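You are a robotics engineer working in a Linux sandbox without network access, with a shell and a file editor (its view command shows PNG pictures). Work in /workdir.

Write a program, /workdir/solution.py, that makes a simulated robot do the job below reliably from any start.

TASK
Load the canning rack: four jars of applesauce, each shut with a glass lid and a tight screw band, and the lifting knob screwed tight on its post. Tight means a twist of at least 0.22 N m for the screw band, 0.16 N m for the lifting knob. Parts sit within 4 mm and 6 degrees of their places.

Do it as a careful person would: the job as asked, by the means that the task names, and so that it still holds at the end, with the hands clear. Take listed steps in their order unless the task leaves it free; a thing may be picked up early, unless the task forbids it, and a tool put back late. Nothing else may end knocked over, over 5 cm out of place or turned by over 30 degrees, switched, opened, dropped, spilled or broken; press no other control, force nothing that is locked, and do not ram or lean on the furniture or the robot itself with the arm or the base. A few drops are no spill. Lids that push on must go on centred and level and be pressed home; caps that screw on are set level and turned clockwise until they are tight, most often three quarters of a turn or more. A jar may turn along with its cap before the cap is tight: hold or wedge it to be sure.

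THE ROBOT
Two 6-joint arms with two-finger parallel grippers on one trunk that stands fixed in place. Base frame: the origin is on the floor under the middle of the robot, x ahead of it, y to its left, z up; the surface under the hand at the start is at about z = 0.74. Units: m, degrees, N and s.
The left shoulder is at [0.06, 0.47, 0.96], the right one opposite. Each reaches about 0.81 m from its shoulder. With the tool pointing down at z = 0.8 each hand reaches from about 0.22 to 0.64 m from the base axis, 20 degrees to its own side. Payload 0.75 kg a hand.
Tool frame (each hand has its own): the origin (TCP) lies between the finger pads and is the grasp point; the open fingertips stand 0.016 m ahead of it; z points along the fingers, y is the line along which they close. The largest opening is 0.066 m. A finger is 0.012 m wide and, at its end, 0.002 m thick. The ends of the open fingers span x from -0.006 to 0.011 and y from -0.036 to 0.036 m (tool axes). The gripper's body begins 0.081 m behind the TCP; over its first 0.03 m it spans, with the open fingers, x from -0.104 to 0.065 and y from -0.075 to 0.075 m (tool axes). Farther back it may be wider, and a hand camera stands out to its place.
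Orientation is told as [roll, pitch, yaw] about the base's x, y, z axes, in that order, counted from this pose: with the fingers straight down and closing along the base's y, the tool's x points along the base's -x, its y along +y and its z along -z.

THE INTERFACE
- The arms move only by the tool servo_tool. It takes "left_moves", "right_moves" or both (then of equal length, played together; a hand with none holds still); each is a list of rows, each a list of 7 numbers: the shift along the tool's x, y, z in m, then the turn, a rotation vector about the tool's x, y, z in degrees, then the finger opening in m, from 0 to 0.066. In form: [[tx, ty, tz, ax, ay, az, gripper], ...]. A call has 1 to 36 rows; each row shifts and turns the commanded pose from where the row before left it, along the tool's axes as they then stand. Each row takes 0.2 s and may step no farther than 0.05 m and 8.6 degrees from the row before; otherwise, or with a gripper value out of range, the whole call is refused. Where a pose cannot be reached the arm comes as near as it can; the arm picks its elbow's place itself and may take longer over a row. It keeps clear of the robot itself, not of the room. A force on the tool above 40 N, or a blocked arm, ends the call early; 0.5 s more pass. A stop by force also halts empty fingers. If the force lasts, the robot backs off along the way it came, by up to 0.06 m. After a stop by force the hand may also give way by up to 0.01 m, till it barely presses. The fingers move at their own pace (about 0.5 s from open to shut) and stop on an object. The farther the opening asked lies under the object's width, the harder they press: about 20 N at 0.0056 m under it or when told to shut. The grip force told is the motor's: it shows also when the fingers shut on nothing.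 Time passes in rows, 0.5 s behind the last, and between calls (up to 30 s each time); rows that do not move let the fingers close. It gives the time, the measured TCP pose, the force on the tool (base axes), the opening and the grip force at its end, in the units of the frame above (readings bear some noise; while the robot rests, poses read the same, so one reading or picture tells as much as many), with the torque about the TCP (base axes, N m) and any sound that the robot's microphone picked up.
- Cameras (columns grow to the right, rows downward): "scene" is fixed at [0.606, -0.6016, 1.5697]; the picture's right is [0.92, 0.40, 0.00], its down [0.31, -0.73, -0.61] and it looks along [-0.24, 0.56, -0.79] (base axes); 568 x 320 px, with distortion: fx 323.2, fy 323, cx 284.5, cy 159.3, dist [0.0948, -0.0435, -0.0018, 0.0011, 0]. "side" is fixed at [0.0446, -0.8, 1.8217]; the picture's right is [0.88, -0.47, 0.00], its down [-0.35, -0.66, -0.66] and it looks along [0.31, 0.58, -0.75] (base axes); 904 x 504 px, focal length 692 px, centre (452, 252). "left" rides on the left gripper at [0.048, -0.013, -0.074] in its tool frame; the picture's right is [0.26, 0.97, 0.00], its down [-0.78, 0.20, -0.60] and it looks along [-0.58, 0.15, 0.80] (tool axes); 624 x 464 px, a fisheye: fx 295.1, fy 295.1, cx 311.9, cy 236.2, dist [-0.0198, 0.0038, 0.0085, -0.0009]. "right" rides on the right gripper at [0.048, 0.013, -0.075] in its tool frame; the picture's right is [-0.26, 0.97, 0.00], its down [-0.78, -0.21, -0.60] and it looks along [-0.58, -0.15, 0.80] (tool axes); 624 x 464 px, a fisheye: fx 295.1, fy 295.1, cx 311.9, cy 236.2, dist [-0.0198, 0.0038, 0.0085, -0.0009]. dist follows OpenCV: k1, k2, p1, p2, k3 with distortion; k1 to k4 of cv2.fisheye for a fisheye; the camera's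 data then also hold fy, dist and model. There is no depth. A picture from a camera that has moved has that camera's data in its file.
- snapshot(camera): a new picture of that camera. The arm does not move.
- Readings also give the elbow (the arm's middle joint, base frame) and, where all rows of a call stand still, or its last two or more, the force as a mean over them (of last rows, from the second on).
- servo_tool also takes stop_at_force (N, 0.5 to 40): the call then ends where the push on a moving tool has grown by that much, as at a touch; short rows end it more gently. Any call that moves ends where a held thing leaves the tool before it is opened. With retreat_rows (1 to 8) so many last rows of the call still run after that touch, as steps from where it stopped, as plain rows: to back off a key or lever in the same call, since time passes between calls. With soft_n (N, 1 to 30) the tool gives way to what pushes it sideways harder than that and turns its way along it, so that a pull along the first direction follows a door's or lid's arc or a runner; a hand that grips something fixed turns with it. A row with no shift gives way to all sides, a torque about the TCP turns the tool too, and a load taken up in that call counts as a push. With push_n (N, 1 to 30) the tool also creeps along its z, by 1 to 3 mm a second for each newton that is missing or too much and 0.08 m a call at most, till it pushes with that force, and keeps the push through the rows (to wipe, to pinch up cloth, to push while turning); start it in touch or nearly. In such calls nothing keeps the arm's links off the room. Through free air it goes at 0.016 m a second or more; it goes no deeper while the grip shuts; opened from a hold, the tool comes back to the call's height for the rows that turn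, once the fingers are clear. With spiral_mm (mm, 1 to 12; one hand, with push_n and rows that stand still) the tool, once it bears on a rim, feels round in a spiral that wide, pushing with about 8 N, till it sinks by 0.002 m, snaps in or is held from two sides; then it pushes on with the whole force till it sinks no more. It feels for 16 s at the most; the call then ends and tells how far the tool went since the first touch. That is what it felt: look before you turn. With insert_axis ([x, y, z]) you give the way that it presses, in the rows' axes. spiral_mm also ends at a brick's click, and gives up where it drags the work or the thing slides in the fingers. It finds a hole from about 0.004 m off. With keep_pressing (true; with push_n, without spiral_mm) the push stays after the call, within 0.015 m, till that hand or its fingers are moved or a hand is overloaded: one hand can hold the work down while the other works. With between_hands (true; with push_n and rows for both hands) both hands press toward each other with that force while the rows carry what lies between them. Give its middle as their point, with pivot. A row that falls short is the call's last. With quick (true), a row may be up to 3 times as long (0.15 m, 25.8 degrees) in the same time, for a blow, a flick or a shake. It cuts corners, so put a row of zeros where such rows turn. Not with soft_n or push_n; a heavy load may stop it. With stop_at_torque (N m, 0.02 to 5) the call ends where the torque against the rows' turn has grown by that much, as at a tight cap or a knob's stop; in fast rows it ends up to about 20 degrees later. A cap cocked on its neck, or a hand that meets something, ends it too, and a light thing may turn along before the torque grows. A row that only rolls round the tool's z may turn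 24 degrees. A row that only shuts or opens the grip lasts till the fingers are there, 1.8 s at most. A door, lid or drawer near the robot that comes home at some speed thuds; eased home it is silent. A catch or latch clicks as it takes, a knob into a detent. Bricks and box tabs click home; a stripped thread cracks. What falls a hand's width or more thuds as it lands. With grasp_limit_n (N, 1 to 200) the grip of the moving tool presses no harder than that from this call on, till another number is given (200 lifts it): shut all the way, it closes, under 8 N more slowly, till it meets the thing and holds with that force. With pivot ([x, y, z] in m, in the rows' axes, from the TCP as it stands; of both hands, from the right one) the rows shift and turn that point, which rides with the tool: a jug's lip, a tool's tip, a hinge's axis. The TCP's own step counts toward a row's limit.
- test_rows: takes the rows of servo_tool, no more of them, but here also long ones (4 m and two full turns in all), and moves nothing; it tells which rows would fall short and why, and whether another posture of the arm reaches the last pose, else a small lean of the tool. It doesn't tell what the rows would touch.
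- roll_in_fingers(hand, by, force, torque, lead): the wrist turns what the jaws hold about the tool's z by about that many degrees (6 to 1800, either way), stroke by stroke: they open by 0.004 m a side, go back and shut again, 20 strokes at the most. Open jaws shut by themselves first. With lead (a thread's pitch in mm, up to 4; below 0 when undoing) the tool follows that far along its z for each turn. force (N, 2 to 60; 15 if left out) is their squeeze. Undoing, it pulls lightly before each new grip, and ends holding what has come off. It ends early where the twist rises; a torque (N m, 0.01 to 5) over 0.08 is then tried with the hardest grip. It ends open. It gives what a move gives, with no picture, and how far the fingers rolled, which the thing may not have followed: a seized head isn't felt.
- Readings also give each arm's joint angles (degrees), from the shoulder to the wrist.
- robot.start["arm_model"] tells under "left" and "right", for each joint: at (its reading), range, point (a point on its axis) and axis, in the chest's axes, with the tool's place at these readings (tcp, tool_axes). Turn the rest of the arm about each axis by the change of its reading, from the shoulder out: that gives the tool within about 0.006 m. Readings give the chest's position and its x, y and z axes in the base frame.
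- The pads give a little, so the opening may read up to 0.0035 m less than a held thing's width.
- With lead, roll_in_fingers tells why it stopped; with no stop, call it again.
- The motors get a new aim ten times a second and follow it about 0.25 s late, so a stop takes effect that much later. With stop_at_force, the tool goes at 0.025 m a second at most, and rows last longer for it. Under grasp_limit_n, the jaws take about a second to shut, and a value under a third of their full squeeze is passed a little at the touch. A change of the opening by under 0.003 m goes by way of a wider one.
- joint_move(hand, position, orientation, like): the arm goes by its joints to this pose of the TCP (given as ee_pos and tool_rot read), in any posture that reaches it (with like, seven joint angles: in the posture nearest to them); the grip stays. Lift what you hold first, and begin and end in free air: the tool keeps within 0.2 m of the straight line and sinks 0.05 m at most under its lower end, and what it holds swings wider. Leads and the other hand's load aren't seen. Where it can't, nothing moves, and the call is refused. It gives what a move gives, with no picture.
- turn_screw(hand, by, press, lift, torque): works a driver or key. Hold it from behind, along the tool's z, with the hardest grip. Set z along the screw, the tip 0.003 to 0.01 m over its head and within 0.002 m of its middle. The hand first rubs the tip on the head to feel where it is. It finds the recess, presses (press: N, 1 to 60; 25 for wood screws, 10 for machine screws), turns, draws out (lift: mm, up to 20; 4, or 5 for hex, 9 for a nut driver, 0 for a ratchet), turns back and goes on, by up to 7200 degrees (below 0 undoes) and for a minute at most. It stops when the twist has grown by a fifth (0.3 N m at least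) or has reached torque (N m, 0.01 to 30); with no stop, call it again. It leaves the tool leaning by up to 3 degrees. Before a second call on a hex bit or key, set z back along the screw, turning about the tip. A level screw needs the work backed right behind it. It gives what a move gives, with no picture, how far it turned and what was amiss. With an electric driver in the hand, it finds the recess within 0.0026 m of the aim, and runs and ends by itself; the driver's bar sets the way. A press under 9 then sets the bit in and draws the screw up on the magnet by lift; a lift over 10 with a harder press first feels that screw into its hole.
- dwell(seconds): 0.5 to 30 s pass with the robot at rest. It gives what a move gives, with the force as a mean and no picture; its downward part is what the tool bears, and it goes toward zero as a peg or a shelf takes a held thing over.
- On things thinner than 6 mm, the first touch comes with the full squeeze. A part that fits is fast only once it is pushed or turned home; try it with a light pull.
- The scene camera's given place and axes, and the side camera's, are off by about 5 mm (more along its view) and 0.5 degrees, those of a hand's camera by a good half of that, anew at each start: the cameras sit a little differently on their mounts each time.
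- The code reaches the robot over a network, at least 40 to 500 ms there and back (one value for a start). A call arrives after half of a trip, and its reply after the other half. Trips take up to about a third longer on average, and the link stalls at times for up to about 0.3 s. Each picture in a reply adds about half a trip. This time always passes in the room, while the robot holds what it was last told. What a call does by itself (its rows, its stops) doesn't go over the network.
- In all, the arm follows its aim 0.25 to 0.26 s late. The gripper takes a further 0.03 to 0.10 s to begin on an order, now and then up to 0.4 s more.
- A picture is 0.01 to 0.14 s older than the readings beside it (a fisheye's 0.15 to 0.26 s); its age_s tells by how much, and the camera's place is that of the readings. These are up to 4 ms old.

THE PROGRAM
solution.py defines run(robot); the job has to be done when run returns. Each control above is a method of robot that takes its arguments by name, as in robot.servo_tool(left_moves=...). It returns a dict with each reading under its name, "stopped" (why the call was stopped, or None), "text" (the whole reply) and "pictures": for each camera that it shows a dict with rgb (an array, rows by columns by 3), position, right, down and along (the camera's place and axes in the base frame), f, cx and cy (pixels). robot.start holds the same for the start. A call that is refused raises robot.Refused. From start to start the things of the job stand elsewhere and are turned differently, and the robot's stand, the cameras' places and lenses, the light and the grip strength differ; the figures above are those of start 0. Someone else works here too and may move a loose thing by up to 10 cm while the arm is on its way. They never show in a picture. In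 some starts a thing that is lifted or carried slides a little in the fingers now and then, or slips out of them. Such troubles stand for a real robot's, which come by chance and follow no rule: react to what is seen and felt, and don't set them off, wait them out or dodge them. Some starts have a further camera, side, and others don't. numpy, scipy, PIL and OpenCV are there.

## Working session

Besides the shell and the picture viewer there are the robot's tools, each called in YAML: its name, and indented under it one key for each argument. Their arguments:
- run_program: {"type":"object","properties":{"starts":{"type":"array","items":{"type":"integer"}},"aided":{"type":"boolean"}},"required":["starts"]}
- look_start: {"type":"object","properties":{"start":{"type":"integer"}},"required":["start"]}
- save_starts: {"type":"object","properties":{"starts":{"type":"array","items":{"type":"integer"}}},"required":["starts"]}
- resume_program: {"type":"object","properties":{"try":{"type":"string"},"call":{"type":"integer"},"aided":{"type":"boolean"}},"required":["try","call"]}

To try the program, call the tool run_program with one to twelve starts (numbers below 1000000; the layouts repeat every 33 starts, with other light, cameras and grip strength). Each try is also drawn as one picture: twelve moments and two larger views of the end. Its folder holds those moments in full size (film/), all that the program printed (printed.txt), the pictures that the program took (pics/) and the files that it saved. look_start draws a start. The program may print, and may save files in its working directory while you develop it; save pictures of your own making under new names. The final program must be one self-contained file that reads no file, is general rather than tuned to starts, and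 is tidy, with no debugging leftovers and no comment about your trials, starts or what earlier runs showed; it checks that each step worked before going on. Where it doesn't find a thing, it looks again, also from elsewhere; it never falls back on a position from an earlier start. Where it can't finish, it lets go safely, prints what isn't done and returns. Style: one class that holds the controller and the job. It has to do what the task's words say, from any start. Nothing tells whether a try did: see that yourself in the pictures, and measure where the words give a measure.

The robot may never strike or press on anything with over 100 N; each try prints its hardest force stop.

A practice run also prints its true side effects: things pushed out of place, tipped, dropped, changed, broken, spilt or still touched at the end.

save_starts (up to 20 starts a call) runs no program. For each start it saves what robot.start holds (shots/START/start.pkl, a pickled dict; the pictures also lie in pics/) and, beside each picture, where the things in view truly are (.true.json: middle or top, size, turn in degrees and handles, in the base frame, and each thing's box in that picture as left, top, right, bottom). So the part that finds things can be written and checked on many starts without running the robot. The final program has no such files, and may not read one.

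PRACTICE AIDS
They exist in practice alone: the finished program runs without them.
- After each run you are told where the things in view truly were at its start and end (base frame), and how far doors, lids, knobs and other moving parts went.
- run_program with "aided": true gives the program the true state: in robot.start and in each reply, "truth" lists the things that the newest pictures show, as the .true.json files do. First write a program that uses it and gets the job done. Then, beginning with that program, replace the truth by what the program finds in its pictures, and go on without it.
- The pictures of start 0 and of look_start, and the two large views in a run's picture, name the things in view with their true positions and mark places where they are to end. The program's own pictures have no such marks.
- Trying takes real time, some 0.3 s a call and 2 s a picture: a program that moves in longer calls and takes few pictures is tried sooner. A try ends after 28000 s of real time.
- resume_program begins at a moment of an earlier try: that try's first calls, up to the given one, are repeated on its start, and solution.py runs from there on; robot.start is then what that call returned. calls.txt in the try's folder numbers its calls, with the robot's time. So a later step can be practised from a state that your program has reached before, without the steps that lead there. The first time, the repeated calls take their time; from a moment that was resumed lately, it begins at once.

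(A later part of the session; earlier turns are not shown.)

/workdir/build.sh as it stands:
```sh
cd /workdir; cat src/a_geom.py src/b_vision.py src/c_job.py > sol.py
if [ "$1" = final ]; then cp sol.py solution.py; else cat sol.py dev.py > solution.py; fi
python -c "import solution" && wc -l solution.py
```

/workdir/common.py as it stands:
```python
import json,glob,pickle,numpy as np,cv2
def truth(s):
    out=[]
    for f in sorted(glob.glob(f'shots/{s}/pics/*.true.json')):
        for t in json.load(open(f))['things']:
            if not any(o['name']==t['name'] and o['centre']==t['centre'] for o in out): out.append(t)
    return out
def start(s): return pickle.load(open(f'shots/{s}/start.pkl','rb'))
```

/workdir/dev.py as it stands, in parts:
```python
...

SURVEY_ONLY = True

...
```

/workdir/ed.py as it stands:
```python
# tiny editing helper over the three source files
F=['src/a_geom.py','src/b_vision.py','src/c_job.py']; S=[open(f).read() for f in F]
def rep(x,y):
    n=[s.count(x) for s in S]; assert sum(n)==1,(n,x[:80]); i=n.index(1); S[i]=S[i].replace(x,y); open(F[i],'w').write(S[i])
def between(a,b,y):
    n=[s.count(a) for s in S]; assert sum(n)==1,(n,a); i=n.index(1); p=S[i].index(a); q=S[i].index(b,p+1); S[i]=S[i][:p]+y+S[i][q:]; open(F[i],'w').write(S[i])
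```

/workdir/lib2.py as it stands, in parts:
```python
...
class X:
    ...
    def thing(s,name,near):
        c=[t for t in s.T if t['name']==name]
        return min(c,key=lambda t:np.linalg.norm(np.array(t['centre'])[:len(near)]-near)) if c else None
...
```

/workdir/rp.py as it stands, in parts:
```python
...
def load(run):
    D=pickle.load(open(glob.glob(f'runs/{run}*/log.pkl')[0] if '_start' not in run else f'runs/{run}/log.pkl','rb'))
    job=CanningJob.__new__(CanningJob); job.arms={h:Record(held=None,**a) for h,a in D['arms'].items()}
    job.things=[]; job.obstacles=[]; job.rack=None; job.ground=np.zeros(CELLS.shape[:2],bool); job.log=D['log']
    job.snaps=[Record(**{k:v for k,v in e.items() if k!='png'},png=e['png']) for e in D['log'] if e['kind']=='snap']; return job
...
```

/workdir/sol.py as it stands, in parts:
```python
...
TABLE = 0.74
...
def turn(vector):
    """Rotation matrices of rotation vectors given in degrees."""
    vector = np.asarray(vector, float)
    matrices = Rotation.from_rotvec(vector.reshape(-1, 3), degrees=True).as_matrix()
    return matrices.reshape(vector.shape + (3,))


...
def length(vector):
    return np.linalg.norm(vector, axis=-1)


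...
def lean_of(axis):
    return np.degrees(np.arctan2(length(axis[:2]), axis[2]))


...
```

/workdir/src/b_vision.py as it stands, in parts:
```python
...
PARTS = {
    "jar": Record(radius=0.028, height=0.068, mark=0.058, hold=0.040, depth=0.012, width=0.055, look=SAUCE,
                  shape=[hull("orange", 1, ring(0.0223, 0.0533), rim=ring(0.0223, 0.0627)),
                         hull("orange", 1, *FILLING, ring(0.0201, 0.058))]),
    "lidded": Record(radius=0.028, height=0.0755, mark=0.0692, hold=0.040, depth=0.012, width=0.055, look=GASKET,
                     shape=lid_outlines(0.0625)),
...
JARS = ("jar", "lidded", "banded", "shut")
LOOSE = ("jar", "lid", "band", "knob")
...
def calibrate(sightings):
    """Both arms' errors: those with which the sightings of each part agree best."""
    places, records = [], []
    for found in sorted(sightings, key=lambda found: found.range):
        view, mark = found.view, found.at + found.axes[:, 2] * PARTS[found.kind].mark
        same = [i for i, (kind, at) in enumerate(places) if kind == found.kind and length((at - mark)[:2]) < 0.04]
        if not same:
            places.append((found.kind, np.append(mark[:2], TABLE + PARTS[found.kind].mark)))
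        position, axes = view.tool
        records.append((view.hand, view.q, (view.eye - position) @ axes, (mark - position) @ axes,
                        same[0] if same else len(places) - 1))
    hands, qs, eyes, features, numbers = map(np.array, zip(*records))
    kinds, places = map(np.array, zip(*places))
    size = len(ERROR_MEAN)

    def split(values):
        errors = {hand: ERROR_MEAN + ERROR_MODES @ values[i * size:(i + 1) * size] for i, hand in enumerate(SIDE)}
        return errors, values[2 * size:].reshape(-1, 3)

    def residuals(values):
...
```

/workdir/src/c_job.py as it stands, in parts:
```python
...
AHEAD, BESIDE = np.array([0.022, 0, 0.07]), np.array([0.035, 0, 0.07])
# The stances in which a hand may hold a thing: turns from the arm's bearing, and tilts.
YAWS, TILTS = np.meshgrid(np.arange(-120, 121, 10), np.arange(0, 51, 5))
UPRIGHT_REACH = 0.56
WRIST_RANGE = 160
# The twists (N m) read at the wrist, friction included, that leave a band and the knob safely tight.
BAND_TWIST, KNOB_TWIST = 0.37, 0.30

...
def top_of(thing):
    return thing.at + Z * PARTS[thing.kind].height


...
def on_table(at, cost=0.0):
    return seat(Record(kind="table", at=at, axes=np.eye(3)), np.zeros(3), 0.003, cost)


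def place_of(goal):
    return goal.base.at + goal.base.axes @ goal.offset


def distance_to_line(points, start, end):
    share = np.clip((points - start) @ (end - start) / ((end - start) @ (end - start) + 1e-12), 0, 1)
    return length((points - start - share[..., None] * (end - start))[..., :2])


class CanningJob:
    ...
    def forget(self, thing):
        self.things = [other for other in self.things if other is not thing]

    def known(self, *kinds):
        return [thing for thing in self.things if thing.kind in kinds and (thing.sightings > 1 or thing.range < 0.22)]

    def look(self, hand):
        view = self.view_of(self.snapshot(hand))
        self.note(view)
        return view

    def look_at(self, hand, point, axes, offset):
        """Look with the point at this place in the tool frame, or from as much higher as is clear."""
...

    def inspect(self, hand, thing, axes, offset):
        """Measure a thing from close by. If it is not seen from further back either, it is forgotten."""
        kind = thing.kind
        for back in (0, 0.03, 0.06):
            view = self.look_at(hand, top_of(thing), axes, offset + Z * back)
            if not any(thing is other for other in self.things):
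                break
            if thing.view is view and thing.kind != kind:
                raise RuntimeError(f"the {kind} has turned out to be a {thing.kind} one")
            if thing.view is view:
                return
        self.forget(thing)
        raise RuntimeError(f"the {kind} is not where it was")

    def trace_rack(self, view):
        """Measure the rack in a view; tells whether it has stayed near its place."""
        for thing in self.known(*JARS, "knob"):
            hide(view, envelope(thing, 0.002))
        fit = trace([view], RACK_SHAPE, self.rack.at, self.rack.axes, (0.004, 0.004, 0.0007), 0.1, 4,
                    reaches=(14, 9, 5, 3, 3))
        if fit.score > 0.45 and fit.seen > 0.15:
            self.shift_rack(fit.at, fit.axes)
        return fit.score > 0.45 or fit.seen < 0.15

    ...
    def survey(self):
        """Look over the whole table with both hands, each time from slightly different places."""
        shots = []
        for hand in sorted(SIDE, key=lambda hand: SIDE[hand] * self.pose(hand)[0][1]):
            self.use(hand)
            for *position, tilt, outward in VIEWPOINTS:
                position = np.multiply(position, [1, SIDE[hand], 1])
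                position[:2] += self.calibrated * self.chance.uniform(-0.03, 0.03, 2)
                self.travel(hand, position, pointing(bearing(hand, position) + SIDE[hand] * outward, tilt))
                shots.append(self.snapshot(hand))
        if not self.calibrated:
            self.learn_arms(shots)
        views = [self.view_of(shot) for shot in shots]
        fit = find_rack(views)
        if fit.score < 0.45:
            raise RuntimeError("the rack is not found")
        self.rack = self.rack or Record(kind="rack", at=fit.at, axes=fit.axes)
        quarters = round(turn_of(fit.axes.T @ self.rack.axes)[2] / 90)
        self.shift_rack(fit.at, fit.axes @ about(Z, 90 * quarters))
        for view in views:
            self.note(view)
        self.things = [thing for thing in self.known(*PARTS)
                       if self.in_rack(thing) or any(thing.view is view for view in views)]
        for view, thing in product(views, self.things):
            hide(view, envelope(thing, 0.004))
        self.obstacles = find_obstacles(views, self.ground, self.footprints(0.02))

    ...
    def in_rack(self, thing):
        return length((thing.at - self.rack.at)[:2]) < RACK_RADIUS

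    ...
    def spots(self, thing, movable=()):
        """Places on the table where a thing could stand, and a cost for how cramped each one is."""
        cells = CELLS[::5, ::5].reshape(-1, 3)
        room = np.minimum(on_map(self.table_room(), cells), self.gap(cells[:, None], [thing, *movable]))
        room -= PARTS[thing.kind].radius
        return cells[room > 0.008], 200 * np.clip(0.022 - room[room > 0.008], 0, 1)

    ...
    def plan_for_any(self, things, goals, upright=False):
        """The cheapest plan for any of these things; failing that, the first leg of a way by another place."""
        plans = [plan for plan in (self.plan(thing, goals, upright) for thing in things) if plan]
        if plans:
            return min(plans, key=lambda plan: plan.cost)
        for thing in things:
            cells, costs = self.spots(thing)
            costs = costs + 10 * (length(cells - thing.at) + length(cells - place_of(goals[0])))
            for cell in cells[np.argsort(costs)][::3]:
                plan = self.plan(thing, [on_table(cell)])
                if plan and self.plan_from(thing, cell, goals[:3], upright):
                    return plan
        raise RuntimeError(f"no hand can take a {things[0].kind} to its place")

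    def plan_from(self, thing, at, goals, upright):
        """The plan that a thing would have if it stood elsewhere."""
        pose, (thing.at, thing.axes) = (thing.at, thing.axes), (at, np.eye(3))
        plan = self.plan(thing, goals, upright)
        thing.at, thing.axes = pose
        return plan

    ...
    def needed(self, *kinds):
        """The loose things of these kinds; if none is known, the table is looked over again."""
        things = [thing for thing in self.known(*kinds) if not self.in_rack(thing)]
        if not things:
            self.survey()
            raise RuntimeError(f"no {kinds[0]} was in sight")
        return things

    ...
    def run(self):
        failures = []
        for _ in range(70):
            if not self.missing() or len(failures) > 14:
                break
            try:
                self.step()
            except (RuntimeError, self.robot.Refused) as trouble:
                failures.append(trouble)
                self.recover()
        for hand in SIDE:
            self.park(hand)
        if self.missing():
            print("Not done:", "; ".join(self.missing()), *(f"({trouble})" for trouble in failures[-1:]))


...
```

View /workdir/v/m2.png

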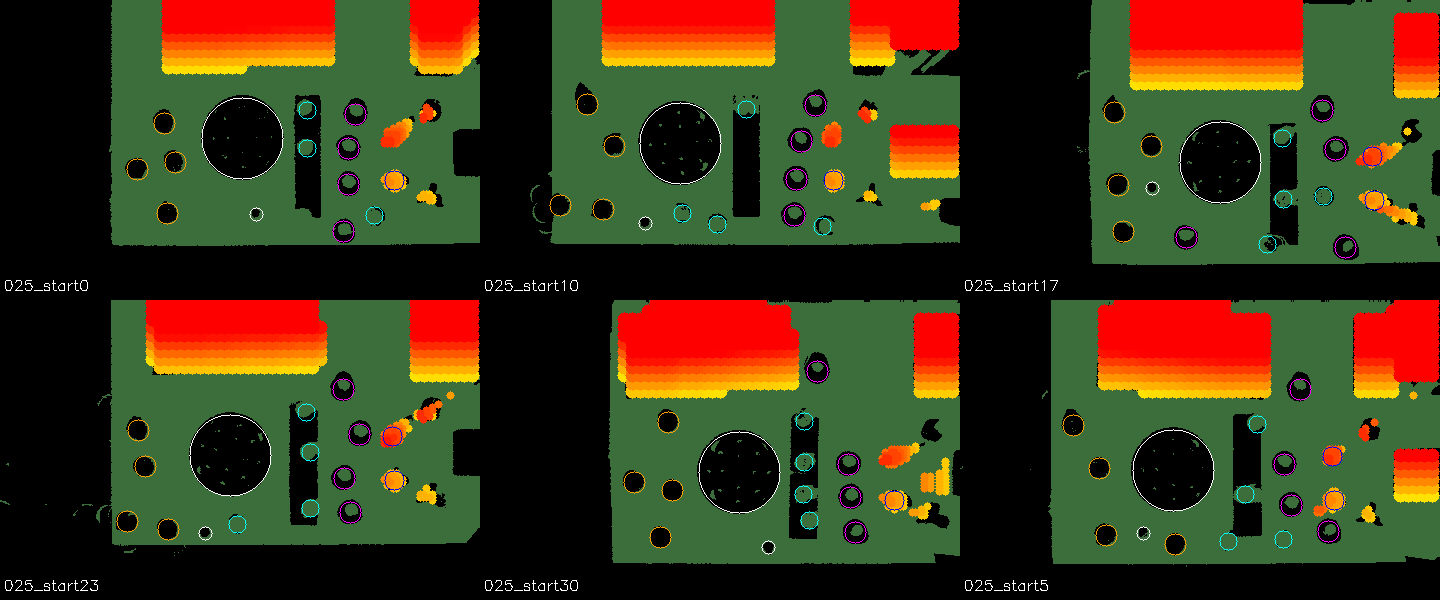

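View /workdir/v/m.png

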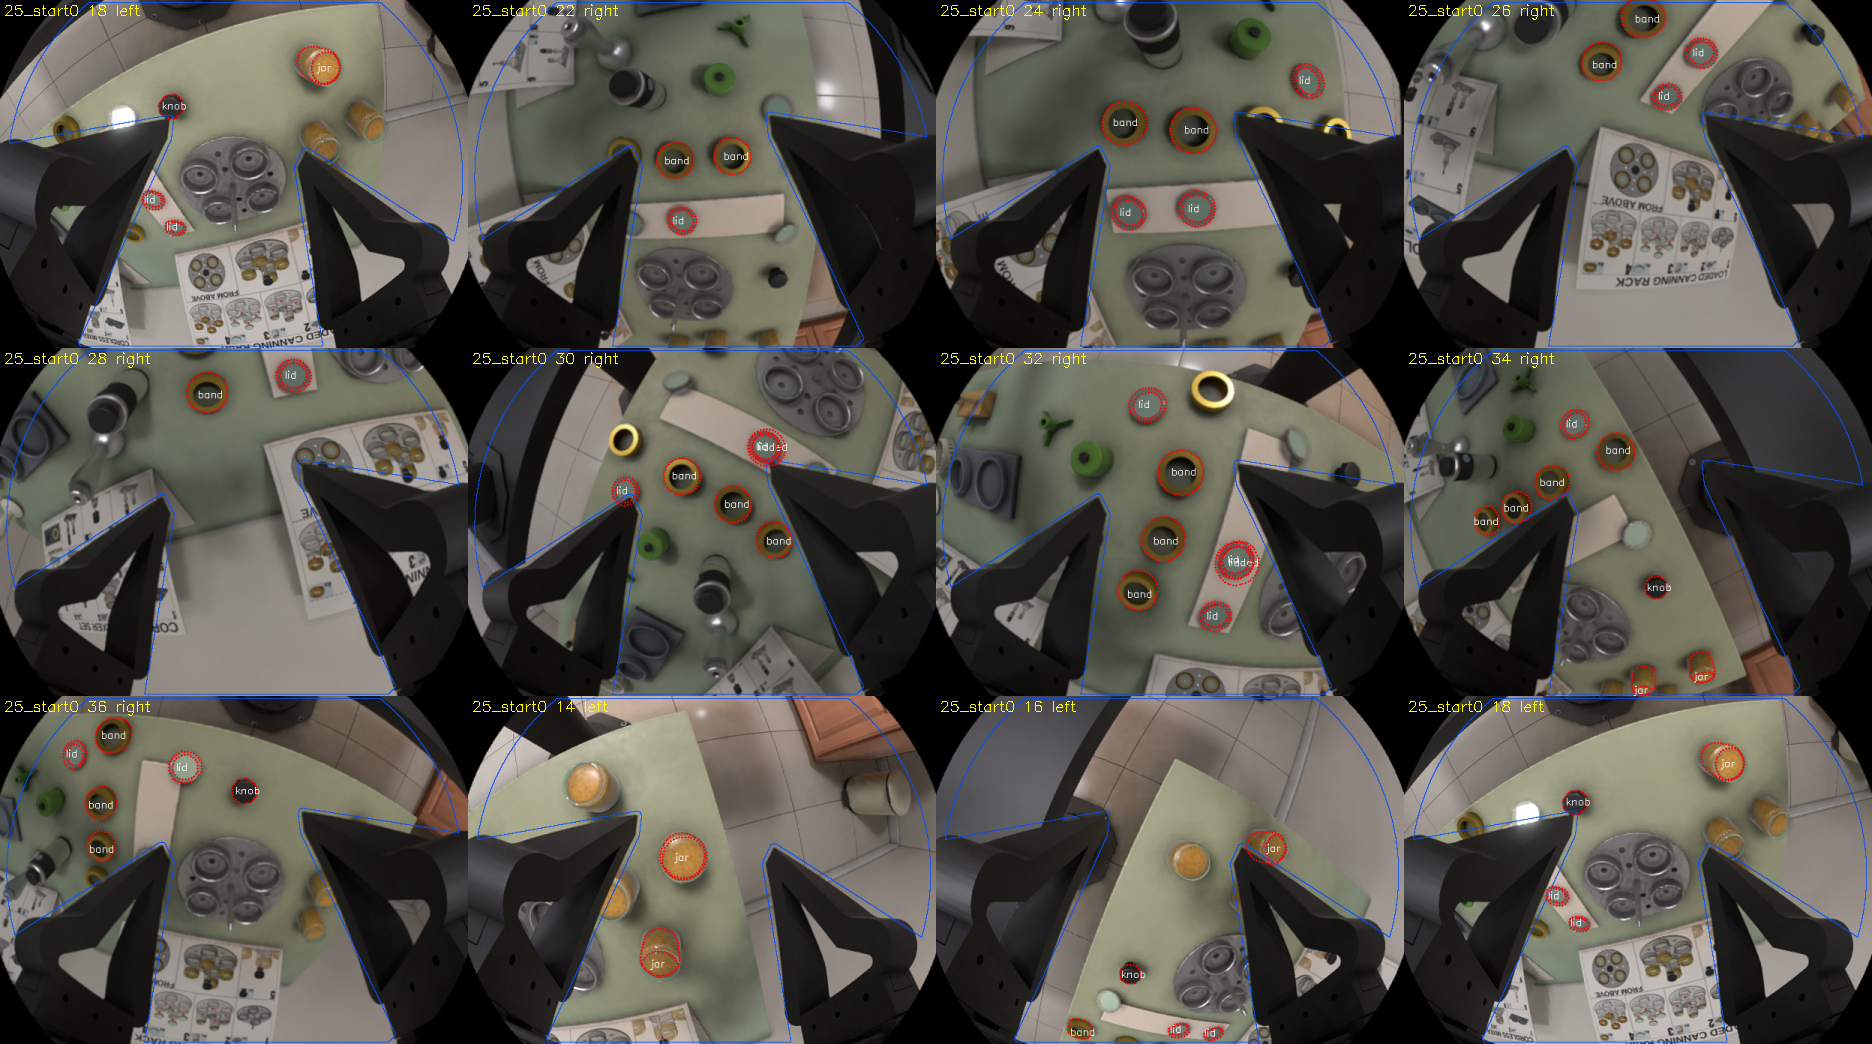

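```bash
cd /workdir; python - <<'E'
from ed import *
between('    def inspect(self, hand, thing, axes, offset):','    def trace_rack','''    def inspect(self, hand, thing, axes, offset):
        """Measure a thing from close by. If it is not seen from other sides either, it is forgotten."""
        kind = thing.kind
        for lean in GLANCES:
            view = self.look_at(hand, top_of(thing), axes @ turn(lean), offset + Z * 0.0015 * length(lean))
            if not self.knows(thing):
                break
            if thing.view is view and thing.kind != kind:
                raise RuntimeError(f"the {kind} has turned out to be a {thing.kind} one")
            if thing.view is view:
                return
        self.forget(thing)
        raise RuntimeError(f"the {kind} is not where it was")

''')
rep('''# The stances in which''','''# Leans of the hand with which it looks again where glare hides a thing.
GLANCES = np.array([(0, 0, 0), (0, -18, 0), (20, 0, 0), (-20, 0, 0)])
# The stances in which''')
rep('''            if not any(thing is other for other in self.things):
                raise RuntimeError(f"the {kind} has been moved")''','''            if not self.knows(thing):
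                raise RuntimeError(f"the {kind} has been moved")''')
between('    def known(self','    def look(self','''    def knows(self, thing):
        return any(thing is other for other in self.things)

    def known(self, *kinds):
        """The things of these kinds that have been seen more than once, or from close by."""
        return [thing for thing in self.things if thing.kind in kinds and (thing.sightings > 1 or thing.range < 0.22)]

    def is_new(self, found, view):
        """Whether a sighting that fits no known thing is believed.

        Nothing is seen through a jar, and only its sauce, seen from the side, tells a capped jar from a loose cap.
        """
        sight = top_of(found) - view.eye
        passes = [view.eye + sight * (TABLE + z - view.eye[2]) / sight[2] for z in (0.05, 0.075)]
        return (all(distance_to_line(jar.at, *passes) > 0.025 for jar in self.known(*JARS))
                and (found.kind in LOOSE or lean_of(-sight) > 28))

''')
rep('''            if not same:
                # Only its sauce, seen from the side, tells a capped jar from a loose cap.
                if found.kind in LOOSE or lean_of(view.eye - top_of(found)) > 28:
                    self.things.append(found)
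                continue
''','''            if not same:
                self.things += [found] * self.is_new(found, view)
                continue
''')
rep('''        self.things = [thing for thing in self.known(*PARTS)
                       if self.in_rack(thing) or any(thing.view is view for view in views)]''','''        self.things = [thing for thing in self.things if self.in_rack(thing) or any(thing.view is view for view in views)]''')
rep('''        things = [thing for thing in self.known(*kinds) if not self.in_rack(thing)]
        if not things:''','''        things = ([thing for thing in self.known(*kinds) if not self.in_rack(thing)]
                  or [thing for thing in self.things if thing.kind in kinds and not self.in_rack(thing)])
        if not things:''')
rep('''        for thing in things:
            cells, costs = self.spots(thing)
            costs = costs + 10 * (length(cells - thing.at) + length(cells - place_of(goals[0])))
            for cell in cells[np.argsort(costs)][::3]:
                plan = self.plan(thing, [on_table(cell)])
                if plan and self.plan_from(thing, cell, goals[:3], upright):
                    return plan
        raise''','''        for thing in things:
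            cells, costs = self.spots(thing)
            costs = costs + 10 * (length(cells - thing.at) + length(cells - place_of(goals[0])))
            for cell in cells[np.argsort(costs)][:360:3] if self.plan(thing, [on_table(thing.at)]) else ():
                plan = self.plan(thing, [on_table(cell)])
                if plan and self.plan_from(thing, cell, goals[:3], upright):
                    return plan
        self.survey()
        raise''')
rep("len(failures) > 14","len(failures) > MAX_FAILURES")
rep("WRIST_RANGE = 160\n","WRIST_RANGE = 160\nMAX_FAILURES = 14\n")
s=open('dev.py').read().replace("SURVEY_ONLY = True","SURVEY_ONLY = False; MAX_FAILURES = 2"); open('dev.py','w').write(s)
E
sed -i 's/^SURVEY_ONLY = False; MAX_FAILURES = 2/SURVEY_ONLY = False; MAX_FAILURES = 2/' dev.py; sh build.sh
```

```text
1463 solution.py
```

run_program:
  starts: [23,17]
  aided: true

```text
start 23: the program ran to its end; ended at 70 s after 36 calls; force stops 0; side effects: none; picture: runs/026_start23/film.png
truly, at the start (base frame, m): canning rack middle [0.514, 0.023, 0.798], turned -106.0 degrees; preserving jar middle [0.347, 0.279, 0.774], turned -138.0 degrees; glass lid middle [0.341, 0.006, 0.746], turned -170.0 degrees; preserving jar middle [0.328, 0.178, 0.774], turned -27.0 degrees; glass lid middle [0.519, -0.176, 0.754], turned -146.0 degrees; preserving jar middle [0.576, 0.254, 0.774], turned -112.0 degrees; glass lid middle [0.38, -0.178, 0.754], turned -169.0 degrees; preserving jar middle [0.485, 0.237, 0.774], turned -21.0 degrees; glass lid middle [0.62, -0.167, 0.754], turned 150.0 degrees; screw band middle [0.369, -0.276, 0.75], turned -128.0 degrees; screw band middle [0.456, -0.261, 0.75], turned 93.0 degrees; screw band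 middle [0.564, -0.3, 0.75], turned 106.0 degrees; screw band middle [0.677, -0.258, 0.75], turned 86.0 degrees; lifting knob middle [0.319, 0.086, 0.757], turned 27.0 degrees; gear head middle [0.448, -0.385, 0.766], turned -90.0 degrees; motor unit middle [0.558, -0.38, 0.8], turned -90.0 degrees
truly, at the end (base frame, m): canning rack middle [0.514, 0.023, 0.798], turned -106.0 degrees; preserving jar middle [0.347, 0.279, 0.774], turned -138.0 degrees; glass lid middle [0.341, 0.006, 0.746], turned -170.0 degrees; preserving jar middle [0.328, 0.178, 0.774], turned -27.0 degrees; glass lid middle [0.519, -0.176, 0.754], turned -146.0 degrees; preserving jar middle [0.576, 0.254, 0.774], turned -112.0 degrees; glass lid middle [0.38, -0.178, 0.754], turned -169.0 degrees; preserving jar middle [0.485, 0.237, 0.774], turned -21.0 degrees; glass lid middle [0.62, -0.167, 0.754], turned 150.0 degrees; screw band middle [0.369, -0.276, 0.75], turned -128.0 degrees; screw band middle [0.456, -0.261, 0.75], turned 93.0 degrees; screw band middle [0.564, -0.3, 0.75], turned 106.0 degrees; screw band middle [0.677, -0.258, 0.75], turned 86.0 degrees; lifting knob middle [0.319, 0.086, 0.757], turned 27.0 degrees; lid board middle [0.488, -0.161, 0.744], turned 90.0 degrees; gear head middle [0.448, -0.385, 0.766], turned -90.0 degrees
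                ~~~~~~~^^
  File "solution.py", line 1366, in run
    self.step()
    ~~~~~~~~~^^
  File "solution.py", line 1422, in g
    r = f(*a, **k)
  File "solution.py", line 1315, in step
    return self.survey()
           ~~~~~~~~~~~^^
  File "solution.py", line 1422, in g
    r = f(*a, **k)
  File "solution.py", line 930, in survey
    self.note(view)
    ~~~~~~~~~^^^^^^
  File "solution.py", line 825, in note
    self.things += [found] * self.is_new(found, view)
                   ~~~~~~~~^~~~~~~~~~~~~~~~~~~~~~~~~~
TypeError: can't multiply sequence by non-int of type 'numpy.bool'

start 17: the program ran to its end; ended at 384 s after 189 calls; force stops 0; side effects: none; picture: runs/026_start17/film.png
truly, at the start (base frame, m): canning rack middle [0.495, -0.049, 0.798], turned -89.0 degrees; preserving jar middle [0.439, 0.205, 0.774], turned -149.0 degrees; glass lid middle [0.409, -0.308, 0.746], turned 154.0 degrees; preserving jar middle [0.321, 0.19, 0.774], turned 121.0 degrees; glass lid middle [0.292, -0.169, 0.753], turned -45.0 degrees; preserving jar middle [0.536, 0.121, 0.774], turned -127.0 degrees; glass lid middle [0.404, -0.206, 0.754], turned -172.0 degrees; preserving jar middle [0.618, 0.213, 0.774], turned 115.0 degrees; glass lid middle [0.556, -0.206, 0.754], turned 91.0 degrees; screw band middle [0.282, -0.362, 0.75], turned 79.0 degrees; screw band middle [0.307, 0.034, 0.75], turned -130.0 degrees; screw band middle [0.527, -0.337, 0.75], turned -120.0 degrees; screw band middle [0.624, -0.305, 0.75], turned 37.0 degrees; lifting knob middle [0.43, 0.119, 0.757], turned -172.0 degrees; motor unit middle [0.508, -0.43, 0.8], turned -90.0 degrees; gear head middle [0.398, -0.435, 0.766], turned -90.0 degrees
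truly, at the end (base frame, m): canning rack middle [0.495, -0.049, 0.798], turned -89.0 degrees; preserving jar middle [0.439, 0.205, 0.774], turned -149.0 degrees; glass lid middle [0.409, -0.308, 0.746], turned 154.0 degrees; preserving jar middle [0.308, -0.067, 0.774], turned -6.0 degrees; glass lid middle [0.292, -0.169, 0.753], turned -45.0 degrees; preserving jar middle [0.536, 0.121, 0.774], turned -127.0 degrees; glass lid middle [0.404, -0.206, 0.754], turned -172.0 degrees; preserving jar middle [0.618, 0.213, 0.774], turned 115.0 degrees; glass lid middle [0.309, -0.067, 0.809], turned 14.0 degrees; screw band middle [0.282, -0.362, 0.75], turned 79.0 degrees; screw band middle [0.308, -0.067, 0.812], turned -1.0 degrees; screw band middle [0.527, -0.337, 0.75], turned -120.0 degrees; screw band middle [0.624, -0.305, 0.75], turned 37.0 degrees; lifting knob middle [0.43, 0.119, 0.757], turned -172.0 degrees; lid board middle [0.439, -0.207, 0.744], turned 91.0 degrees
^^
  File "solution.py", line 1422, in g
    r = f(*a, **k)
  File "solution.py", line 1117, in carry_out
    self.inspect_rack(hand)
    ~~~~~~~~~~~~~~~~~^^^^^^
  File "solution.py", line 907, in inspect_rack
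    self.survey()
    ~~~~~~~~~~~^^
  File "solution.py", line 1422, in g
    r = f(*a, **k)
  File "solution.py", line 930, in survey
    self.note(view)
    ~~~~~~~~~^^^^^^
  File "solution.py", line 825, in note
    self.things += [found] * self.is_new(found, view)
                   ~~~~~~~~^~~~~~~~~~~~~~~~~~~~~~~~~~
TypeError: can't multiply sequence by non-int of type 'numpy.bool'
```

```bash
cd /workdir; python - <<'E'
from ed import *
rep('''                self.things += [found] * self.is_new(found, view)
''','''                if self.is_new(found, view):
                    self.things.append(found)
''')
E
sed -n '5,90p' runs/026_start17/ev.txt | cut -c1-190
```

```text
  36    71  carry_out PLAN left jar[0.32  0.191 0.74 ]->table [ 0.288 -0.05   0.74 ] t0 y0/0 c12.3
  41   104   seen jar[0.32  0.191 0.74 ] lean1.1 err[-1.4  1.3  0.2] tilt0
  43   110   settle l [-0.2 -0.3  0. ]
  45   114   lower l [ 0.2 -0.1  0.5] F [-1.2, 1.3, -2.1]
  46   116   grip l 0.0548 32.0
  48   120   inhand jar [ 2.8  2.4 44.5] lean4.0 err[-0.2 -0.3  0.3] tilt3
  50   125   settle l [-1.   1.3 -1.9]
  51   128   lower l [-0.7 -0.3  1.1] F [-1.5, 2.1, -1.5]
  55   134   seen jar[ 0.285 -0.05   0.74 ] lean0.2 err[-0.7  1.2  0.2] tilt0
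  55   134  carry_out PLAN right lid[ 0.555 -0.207  0.746]->jar [ 0.285 -0.05   0.803] t0 y0/0 c0.1
  60   147   seen lid[ 0.556 -0.207  0.744] lean8.3 err[-1.2 -1.5 -4. ] tilt0
  63   155   settle r [-0.3  0.8  0.8]
  65   158   settle r [-0.5  0.3 -1.2]
  67   161   lower r [0.3 0.  1.4] F [-0.1, 0.3, -0.2]
  68   163   grip r 0.0473 18.4
  70   168   inhand lid [ 5.4 -0.4 19.1] lean0.8 err[-1.2 -3.1  0.2] tilt0
  70   168   seen jar[ 0.285 -0.053  0.74 ] lean0.3 err[-0.8 -1.7 -0.1] tilt0
  74   178   settle r [-0.3 -0.4  1.4]
  76   182   lower r [1.3 1.6 2.3] F [0.7, -1.1, 4.6]
  80   188   seen lidded[ 0.286 -0.052  0.74 ] lean20.7 err[-1.2 -1.6 -0. ] tilt0
  80   188  carry_out PLAN right band[0.306 0.033 0.74 ]->lidded [ 0.286 -0.052  0.802] t0 y0/0 c0.1
  83   194   seen band[0.305 0.032 0.74 ] lean0.3 err[-1.7 -1.8  0.9] tilt0
  85   199   settle r [-0.3 -0.5 -1.6]
  87   202   lower r [ 0.4 -0.3  0.4] F [-2.5, -5.3, -0.9]
  88   204   grip r 0.0548 31.4
  90   207   inhand band [ 4.5 -0.6 19.5] lean1.5 err[-0.9 -3.1  0.1] tilt0
  92   210   inhand band [ 4.6 -0.6 19.5] lean18.9 err[-1.  -2.6  0.8] tilt18
  92   210   seen lidded[ 0.285 -0.052  0.74 ] lean10.9 err[-1.5 -2.1  0.1] tilt0
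  95   218   settle r [-0.3  0.4  0. ]
  97   223   lower r [0.3 0.3 1.8] F [-1.1, -3.8, 0.8]
 101   229   seen banded[ 0.286 -0.051  0.743] lean0.1 err[-1.3 -2.2  2.6] tilt0
 101   229  screw_band banded[ 0.286 -0.051  0.743]
 104   234   seen banded[ 0.286 -0.052  0.743] lean0.2 err[-1.1 -2.5  2.5] tilt0
 106   240   settle r [-0.2  0.5 -0. ]
 109   245   lower r [ 0.9 -0.8 -0.8] F [-1.5, -3.3, -0.5]
 110   246   grip r 0.0553 31.8
 112   252   roll r 320 q6 158 T 0.04 z0.8169 F [0.4, 0.6, -0.1] 0.0553 False
 116   260   grip r 0.0555 31.7
 117   263   roll r 160 q6 0 T 0.03 z0.8138 F [-1.3, -1.3, 0.6] 0.0555 False
 119   269   TEXT left hand out of reach, approached as far as the arm can: row 8 (row 8: the arm would meet the robot's body; short by 0.024 m and 0.0 degrees)
 122   273   TEXT left hand out of reach, approached as far as the arm can: row 1 (row 1: the arm would meet the robot's body; short by 0.013 m and 1.0 degrees)
 123   274   TEXT left hand out of reach, approached as far as the arm can: row 1 (row 1: the arm would meet the robot's body; short by 0.024 m and 1.0 degrees)
 124   275   TEXT left hand out of reach, approached as far as the arm can: row 1 (row 1: the arm would meet the robot's body; short by 0.007 m and 1.0 degrees)
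 125   276   TEXT left hand out of reach, approached as far as the arm can: row 1 (row 1: the arm would meet the robot's body; short by 0.011 m and 1.0 degrees)
 126   277   TEXT left hand out of reach, approached as far as the arm can: row 1 (row 1: the arm would meet the robot's body; short by 0.011 m and 1.0 degrees)
 127   278   TEXT left hand out of reach, approached as far as the arm can: row 1 (row 1: the arm would meet the robot's body; short by 0.011 m and 1.0 degrees)
 127   278   settle l [-10.7  15.5  27. ]
 129   283   grip l 0.0526 32.0
 130   290   STOP stopped in row 22 (right hand): the torque grew by the amount asked; the commanded pose is now the measured on
 130   290   roll r 159 q6 99 T 0.04 z0.8745 F [1.1, 2.1, -0.7] 0.0555 True
 131   291   roll r 4 q6 102 T 0.09 z0.8744 F [1.4, 2.4, 0.1] 0.0553 False
 132   293   STOP stopped in row 5 (right hand): the torque grew by the amount asked; the commanded pose is now the measured one
 132   293   roll r 57 q6 115 T 0.06 z0.8744 F [1.7, 0.8, 0.9] 0.0554 True
 133   294   roll r 4 q6 117 T 0.5 z0.8744 F [-0.4, -1.9, 1.7] 0.0554 False
 138   305   lower r [2.3 3.3 3.1] F [0.1, -0.5, 4.9]
 142   311   TEXT left hand out of reach, approached as far as the arm can: row 1 (row 1: the arm would meet the robot's body; short by 0.029 m and 0.0 degrees)
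 142   311  carry_out PLAN left shut[ 0.29  -0.048  0.742]->rack [ 0.539 -0.003  0.745] t30 y0/-30 c-100.0
 145   318   TEXT left hand out of reach, approached as far as the arm can: row 1 (row 1: the arm would meet the robot's body; short by 0.025 m and 0.0 degrees)
 146   320   TEXT left hand out of reach, approached as far as the arm can: row 2 (row 2: the arm would meet the robot's body; short by 0.01 m and 0.0 degrees)
 147   320   rack False [ 0.493  -0.0504  0.74  ] 1.2 err[-2.  -1.4  0.5] tilt0
 147   320   survey
 148   321    TEXT left hand out of reach, approached as far as the arm can: row 1 (row 1: the arm would meet the robot's body; short by 0.026 m and 8.0 degrees)
 149   322    TEXT left hand out of reach, approached as far as the arm can: row 1 (row 1: the arm would meet the robot's body; short by 0.006 m and 4.0 degrees)
 151   323    TEXT left hand out of reach, approached as far as the arm can: row 1 (row 1: the arm would meet the robot's body; short by 0.024 m and 8.0 degrees)
 152   324    TEXT left hand out of reach, approached as far as the arm can: row 2 (row 2: the arm would meet the robot's body; short by 0.01 m and 5.0 degrees)
 154   326    TEXT left hand out of reach, approached as far as the arm can: row 1 (row 1: the arm would meet the robot's body; short by 0.025 m and 8.0 degrees)
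 155   326    TEXT left hand out of reach, approached as far as the arm can: row 1 (row 1: the arm would meet the robot's body; short by 0.029 m and 6.0 degrees)
 157   328    TEXT left hand out of reach, approached as far as the arm can: row 1 (row 1: the arm would meet the robot's body; short by 0.038 m and 8.0 degrees)
 160   333    TEXT left hand out of reach, approached as far as the arm can: row 5 (row 5: the arm would meet the robot's body; short by 0.03 m and 8.0 degrees)
 161   334    TEXT left hand out of reach, approached as far as the arm can: row 1 (row 1: the arm would meet the robot's body; short by 0.013 m and 7.0 degrees)
 163   335    TEXT left hand out of reach, approached as far as the arm can: row 1 (row 1: the arm would meet the robot's body; short by 0.017 m and 8.0 degrees)
 164   336    TEXT left hand out of reach, approached as far as the arm can: row 1 (row 1: the arm would meet the robot's body; short by 0.005 m and 4.0 degrees)
 166   337    TEXT left hand out of reach, approached as far as the arm can: row 1 (row 1: the arm would meet the robot's body; short by 0.018 m and 8.0 degrees)
 167   339    TEXT left hand out of reach, approached as far as the arm can: row 5 (row 5: joint 5 at its end (1 is at the shoulder); short by 0.008 m and 4.0 degrees)
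 169   340    TEXT left hand out of reach, approached as far as the arm can: row 1 (row 1: joint 5 at its end (1 is at the shoulder); short by 0.008 m and 8.0 degrees)
 170   346    TEXT left hand out of reach, approached as far as the arm can: row 28 (row 28: joint 6 at its end (1 is at the shoulder); short by 0.005 m and 2.0 degrees)
 189   384  Traceback (most recent call last):
  File "solution.py", line 1457, in run
    job.step() if SURVEY_ONLY else job.run()
                                   ~~~~~~~^^
  File "solution.py", line 1366, in run
    self.step()
    ~~~~~~~~~^^
  File "solution.py", line 1422, in g
    r = f(*a, **k)
  File "solution.py", line 1323, in step
```

```bash
cd /workdir; ls -la --time-style=full-iso runs/026_start17 runs/026_start23 | cut -c30-; ls -l --time-style=full-iso runs/026_start17/pics | awk '{print $7,$9}' | grep png | sed -n '1p;5p;10p;16p;20p;25p;30p;35p;40p;45p;50p'; ls -l --time-style=full-iso runs/025*/log.pkl | cut -c30-; python - <<'E'
from rp import *
job=load('026_start17')
for e in job.log:
    if e['kind']!='snap' and e['n'] in(118,119,120,122,127,128,129,137,141,142,145): 
        r=e['r']; print(e['n'],e['kind'],r['left_ee_pos'],r['left_tool_rot'],r['left_joint angles'],r['left_elbow'],r['right_ee_pos'],r['right_tool_rot'])
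E
```

```text
 4096 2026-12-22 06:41:09.167968174 +0000 .
 4096 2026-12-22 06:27:47.931947913 +0000 ..
 4098 1970-01-01 00:00:00.000000000 +0000 calls.txt
 9037 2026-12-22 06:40:42.431967498 +0000 ev.txt
 4096 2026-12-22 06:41:09.139968174 +0000 film
28161 1970-01-01 00:00:00.000000000 +0000 film.png
98863 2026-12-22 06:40:42.451967499 +0000 log.pkl
71875 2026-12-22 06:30:06.845326376 +0000 map36.pkl
 4096 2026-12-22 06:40:36.547967350 +0000 pics
  601 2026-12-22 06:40:42.435967498 +0000 printed.txt
76511 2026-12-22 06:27:47.683610403 +0000 solution.py



4096 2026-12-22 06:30:17.423951694 +0000 .
4096 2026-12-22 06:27:47.931947913 +0000 ..
 711 1970-01-01 00:00:00.000000000 +0000 calls.txt
 771 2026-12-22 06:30:05.427951390 +0000 ev.txt
4096 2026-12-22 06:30:17.407951693 +0000 film
2347 1970-01-01 00:00:00.000000000 +0000 film.png
0191 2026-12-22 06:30:05.437460612 +0000 log.pkl
4096 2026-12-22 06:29:49.137844284 +0000 pics
 601 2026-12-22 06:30:05.427951390 +0000 printed.txt
6511 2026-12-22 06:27:47.937371025 +0000 solution.py
00:00:00.000000000 000_left.png
00:00:00.000000000 005_left.png
00:00:00.000000000 017_left.png
00:00:00.000000000 035_right.png
00:00:00.000000000 045_right.png
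00:00:00.000000000 075_right.png
00:00:00.000000000 103_right.png
00:00:00.000000000 127_right.png
00:00:00.000000000 182_left.png
00:00:00.000000000 198_left.png
00:00:00.000000000 212_right.png
110 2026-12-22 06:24:16.743942573 +0000 runs/025_start0/log.pkl
261 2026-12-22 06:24:20.267942662 +0000 runs/025_start10/log.pkl
287 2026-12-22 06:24:19.740532092 +0000 runs/025_start17/log.pkl
515 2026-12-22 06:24:13.967942503 +0000 runs/025_start23/log.pkl
433 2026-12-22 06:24:28.001559207 +0000 runs/025_start30/log.pkl
055 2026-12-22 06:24:28.117421321 +0000 runs/025_start5/log.pkl
118 joint_move [0.2348, 0.0665, 1.0124] [-147.1, -86.9, 81.2] [67.2, 3.5, 0.0, 143.7, 1.6, -59.8, 0.8] [0.0884, 0.3966, 1.2538] [0.2879, -0.0554, 0.8159] [5.2, 1.7, 55.2]
119 servo_tool [0.2486, 0.0277, 0.8628] [-148.5, -87.0, 82.2] [67.4, 40.1, 0.0, 131.7, 1.1, -84.3, 1.3] [0.151, 0.2486, 1.1522] [0.2881, -0.0554, 0.8158] [5.2, 1.6, 55.2]
120 servo_tool [0.249, 0.0273, 0.863] [-149.8, -86.9, 83.5] [67.4, 40.2, 0.0, 131.6, 1.1, -84.4, 1.3] [0.1539, 0.2478, 1.1533] [0.2877, -0.0547, 0.8765] [5.6, 1.9, 56.2]
122 servo_tool [0.2578, 0.0116, 0.8617] [-158.1, -86.9, 91.7] [66.8, 41.3, 0.0, 127.8, 0.5, -81.9, 1.0] [0.1543, 0.2488, 1.1489] [0.2876, -0.0548, 0.8765] [5.6, 2.0, 56.2]
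127 servo_tool [0.2582, 0.011, 0.8611] [-158.5, -86.9, 92.0] [66.7, 41.4, 0.0, 127.6, 0.3, -81.8, 1.0] [0.1574, 0.248, 1.1454] [0.2874, -0.0551, 0.8766] [5.6, 2.0, 56.2]
128 servo_tool [0.2772, -0.0295, 0.8562] [-145.5, -88.5, 79.8] [66.9, 43.5, 0.0, 118.0, 1.2, -72.7, 0.4] [0.1576, 0.2383, 1.1364] [0.2873, -0.0552, 0.8767] [5.6, 2.0, 56.2]
129 servo_tool [0.2776, -0.0291, 0.8563] [-147.1, -88.5, 81.4] [66.9, 43.5, 0.0, 118.0, 1.2, -72.7, 0.4] [0.1576, 0.2383, 1.1364] [0.2869, -0.0549, 0.8767] [5.7, 2.0, 56.2]
137 servo_tool [0.235, 0.0746, 0.8733] [-134.8, -88.1, 68.8] [66.2, 35.8, 0.0, 142.5, 0.2, -89.6, 1.3] [0.1512, 0.266, 1.1658] [0.2894, -0.0538, 0.8185] [-3.0, 4.2, -58.5]
141 servo_tool [0.2355, 0.0744, 0.8737] [-138.0, -88.0, 72.0] [66.2, 35.8, 0.0, 142.4, 0.2, -89.7, 1.3] [0.1512, 0.266, 1.1658] [0.2894, -0.0516, 0.8503] [5.3, 0.7, 55.5]
142 servo_tool [0.2345, 0.0756, 0.8726] [-131.3, -88.2, 65.2] [66.2, 35.8, 0.0, 142.7, 0.1, -89.7, 1.3] [0.1512, 0.266, 1.1658] [0.2895, -0.0517, 0.8503] [5.3, 0.7, 56.0]
145 servo_tool [0.2346, 0.0779, 0.8657] [-135.6, -88.1, 69.6] [66.0, 37.7, 0.0, 142.5, -0.1, -91.5, 1.3] [0.1551, 0.2608, 1.1624] [0.2688, -0.4095, 1.0001] [5.5, 2.1, 7.4]
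```

View /workdir/runs/026_start17/film.png

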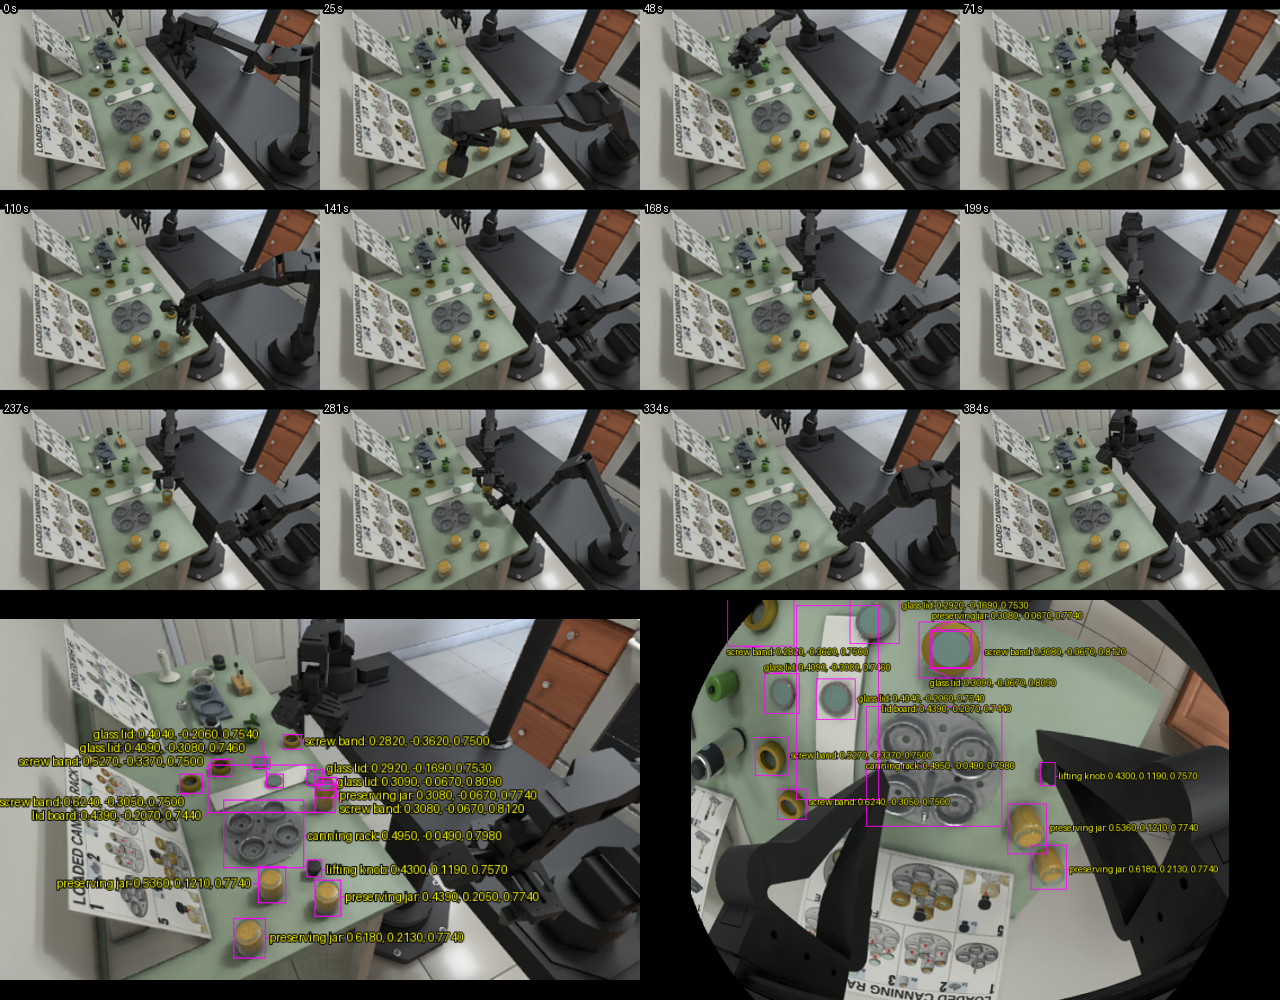

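```bash
cd /workdir; cat > tt.py <<'E'
# truth near a place over a run: python tt.py RUN x y n0 n1
from rp import *
job=load(sys.argv[1]); x,y=map(float,sys.argv[2:4]); n0,n1=map(int,sys.argv[4:6])
for e in job.snaps:
    if n0<=e.n<=n1: print(e.n,e.hand[0],*['%s%s t%d y%d'%(t['name'].split()[-1],np.round(t['centre'],4),t['tilt'],t['yaw']) for t in e.truth if length(np.array(t['centre'][:2])-(x,y))<.04])
E
python tt.py 026_start17 .29 -.055 55 190; python rp.py 026_start17:70,80,90,92,101,107,121,145
```

```text
55 l jar[ 0.286 -0.051  0.774] t0 y102
60 r jar[ 0.286 -0.051  0.774] t0 y102
64 r jar[ 0.286 -0.051  0.774] t0 y102
66 r jar[ 0.286 -0.051  0.774] t0 y102
70 r jar[ 0.286 -0.051  0.774] t0 y102 lid[ 0.302 -0.021  0.866] t0 y124
80 r jar[ 0.287 -0.05   0.774] t0 y103 lid[ 0.288 -0.049  0.809] t0 y124
83 r jar[ 0.287 -0.05   0.774] t0 y103 lid[ 0.288 -0.049  0.809] t0 y124
86 r jar[ 0.287 -0.05   0.774] t0 y103 lid[ 0.288 -0.049  0.809] t0 y124
90 r jar[ 0.287 -0.05   0.774] t0 y103 lid[ 0.288 -0.049  0.809] t0 y124 band[ 0.302 -0.021  0.878] t0 y-132
92 r jar[ 0.287 -0.05   0.774] t0 y103 lid[ 0.288 -0.049  0.809] t0 y124 band[ 0.289 -0.045  0.909] t18 y-133
101 r jar[ 0.287 -0.049  0.774] t0 y103 lid[ 0.288 -0.048  0.809] t0 y124 band[ 0.287 -0.049  0.813] t0 y-132
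104 r jar[ 0.287 -0.049  0.774] t0 y103 lid[ 0.288 -0.048  0.809] t0 y124 band[ 0.287 -0.049  0.813] t0 y-132
107 r jar[ 0.287 -0.049  0.774] t0 y103 lid[ 0.288 -0.048  0.809] t0 y124 band[ 0.287 -0.049  0.813] t0 y-132
121 l jar[ 0.289 -0.05   0.835] t1 y-11 lid[ 0.289 -0.05   0.87 ] t1 y10 band[ 0.289 -0.049  0.874] t1 y110
147 l jar[ 0.308 -0.067  0.774] t0 y-6 lid[ 0.309 -0.067  0.809] t0 y14 band[ 0.308 -0.067  0.812] t0 y-1
150 l jar[ 0.308 -0.067  0.774] t0 y-6 lid[ 0.309 -0.067  0.809] t0 y14 band[ 0.308 -0.067  0.812] t0 y-1
153 l jar[ 0.308 -0.067  0.774] t0 y-6 lid[ 0.309 -0.067  0.809] t0 y14 band[ 0.308 -0.067  0.812] t0 y-1
156 l jar[ 0.308 -0.067  0.774] t0 y-6 lid[ 0.309 -0.067  0.809] t0 y14 band[ 0.308 -0.067  0.812] t0 y-1
159 l jar[ 0.308 -0.067  0.774] t0 y-6 lid[ 0.309 -0.067  0.809] t0 y14 band[ 0.308 -0.067  0.812] t0 y-1
162 l jar[ 0.308 -0.067  0.774] t0 y-6 lid[ 0.309 -0.067  0.809] t0 y14 band[ 0.308 -0.067  0.812] t0 y-1
165 l jar[ 0.308 -0.067  0.774] t0 y-6 lid[ 0.309 -0.067  0.809] t0 y14 band[ 0.308 -0.067  0.812] t0 y-1
168 l jar[ 0.308 -0.067  0.774] t0 y-6 lid[ 0.309 -0.067  0.809] t0 y14 band[ 0.308 -0.067  0.812] t0 y-1
172 l jar[ 0.308 -0.067  0.774] t0 y-6 lid[ 0.309 -0.067  0.809] t0 y14 band[ 0.308 -0.067  0.812] t0 y-1
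175 r jar[ 0.308 -0.067  0.774] t0 y-6 lid[ 0.309 -0.067  0.809] t0 y14 band[ 0.308 -0.067  0.812] t0 y-1
177 r jar[ 0.308 -0.067  0.774] t0 y-6 lid[ 0.309 -0.067  0.809] t0 y14 band[ 0.308 -0.067  0.812] t0 y-1
179 r jar[ 0.308 -0.067  0.774] t0 y-6 lid[ 0.309 -0.067  0.809] t0 y14 band[ 0.308 -0.067  0.812] t0 y-1
181 r jar[ 0.308 -0.067  0.774] t0 y-6 lid[ 0.309 -0.067  0.809] t0 y14 band[ 0.308 -0.067  0.812] t0 y-1
183 r jar[ 0.308 -0.067  0.774] t0 y-6 lid[ 0.309 -0.067  0.809] t0 y14 band[ 0.308 -0.067  0.812] t0 y-1
185 r jar[ 0.308 -0.067  0.774] t0 y-6 lid[ 0.309 -0.067  0.809] t0 y14 band[ 0.308 -0.067  0.812] t0 y-1
187 r jar[ 0.308 -0.067  0.774] t0 y-6 lid[ 0.309 -0.067  0.809] t0 y14 band[ 0.308 -0.067  0.812] t0 y-1
189 r jar[ 0.308 -0.067  0.774] t0 y-6 lid[ 0.309 -0.067  0.809] t0 y14 band[ 0.308 -0.067  0.812] t0 y-1
```

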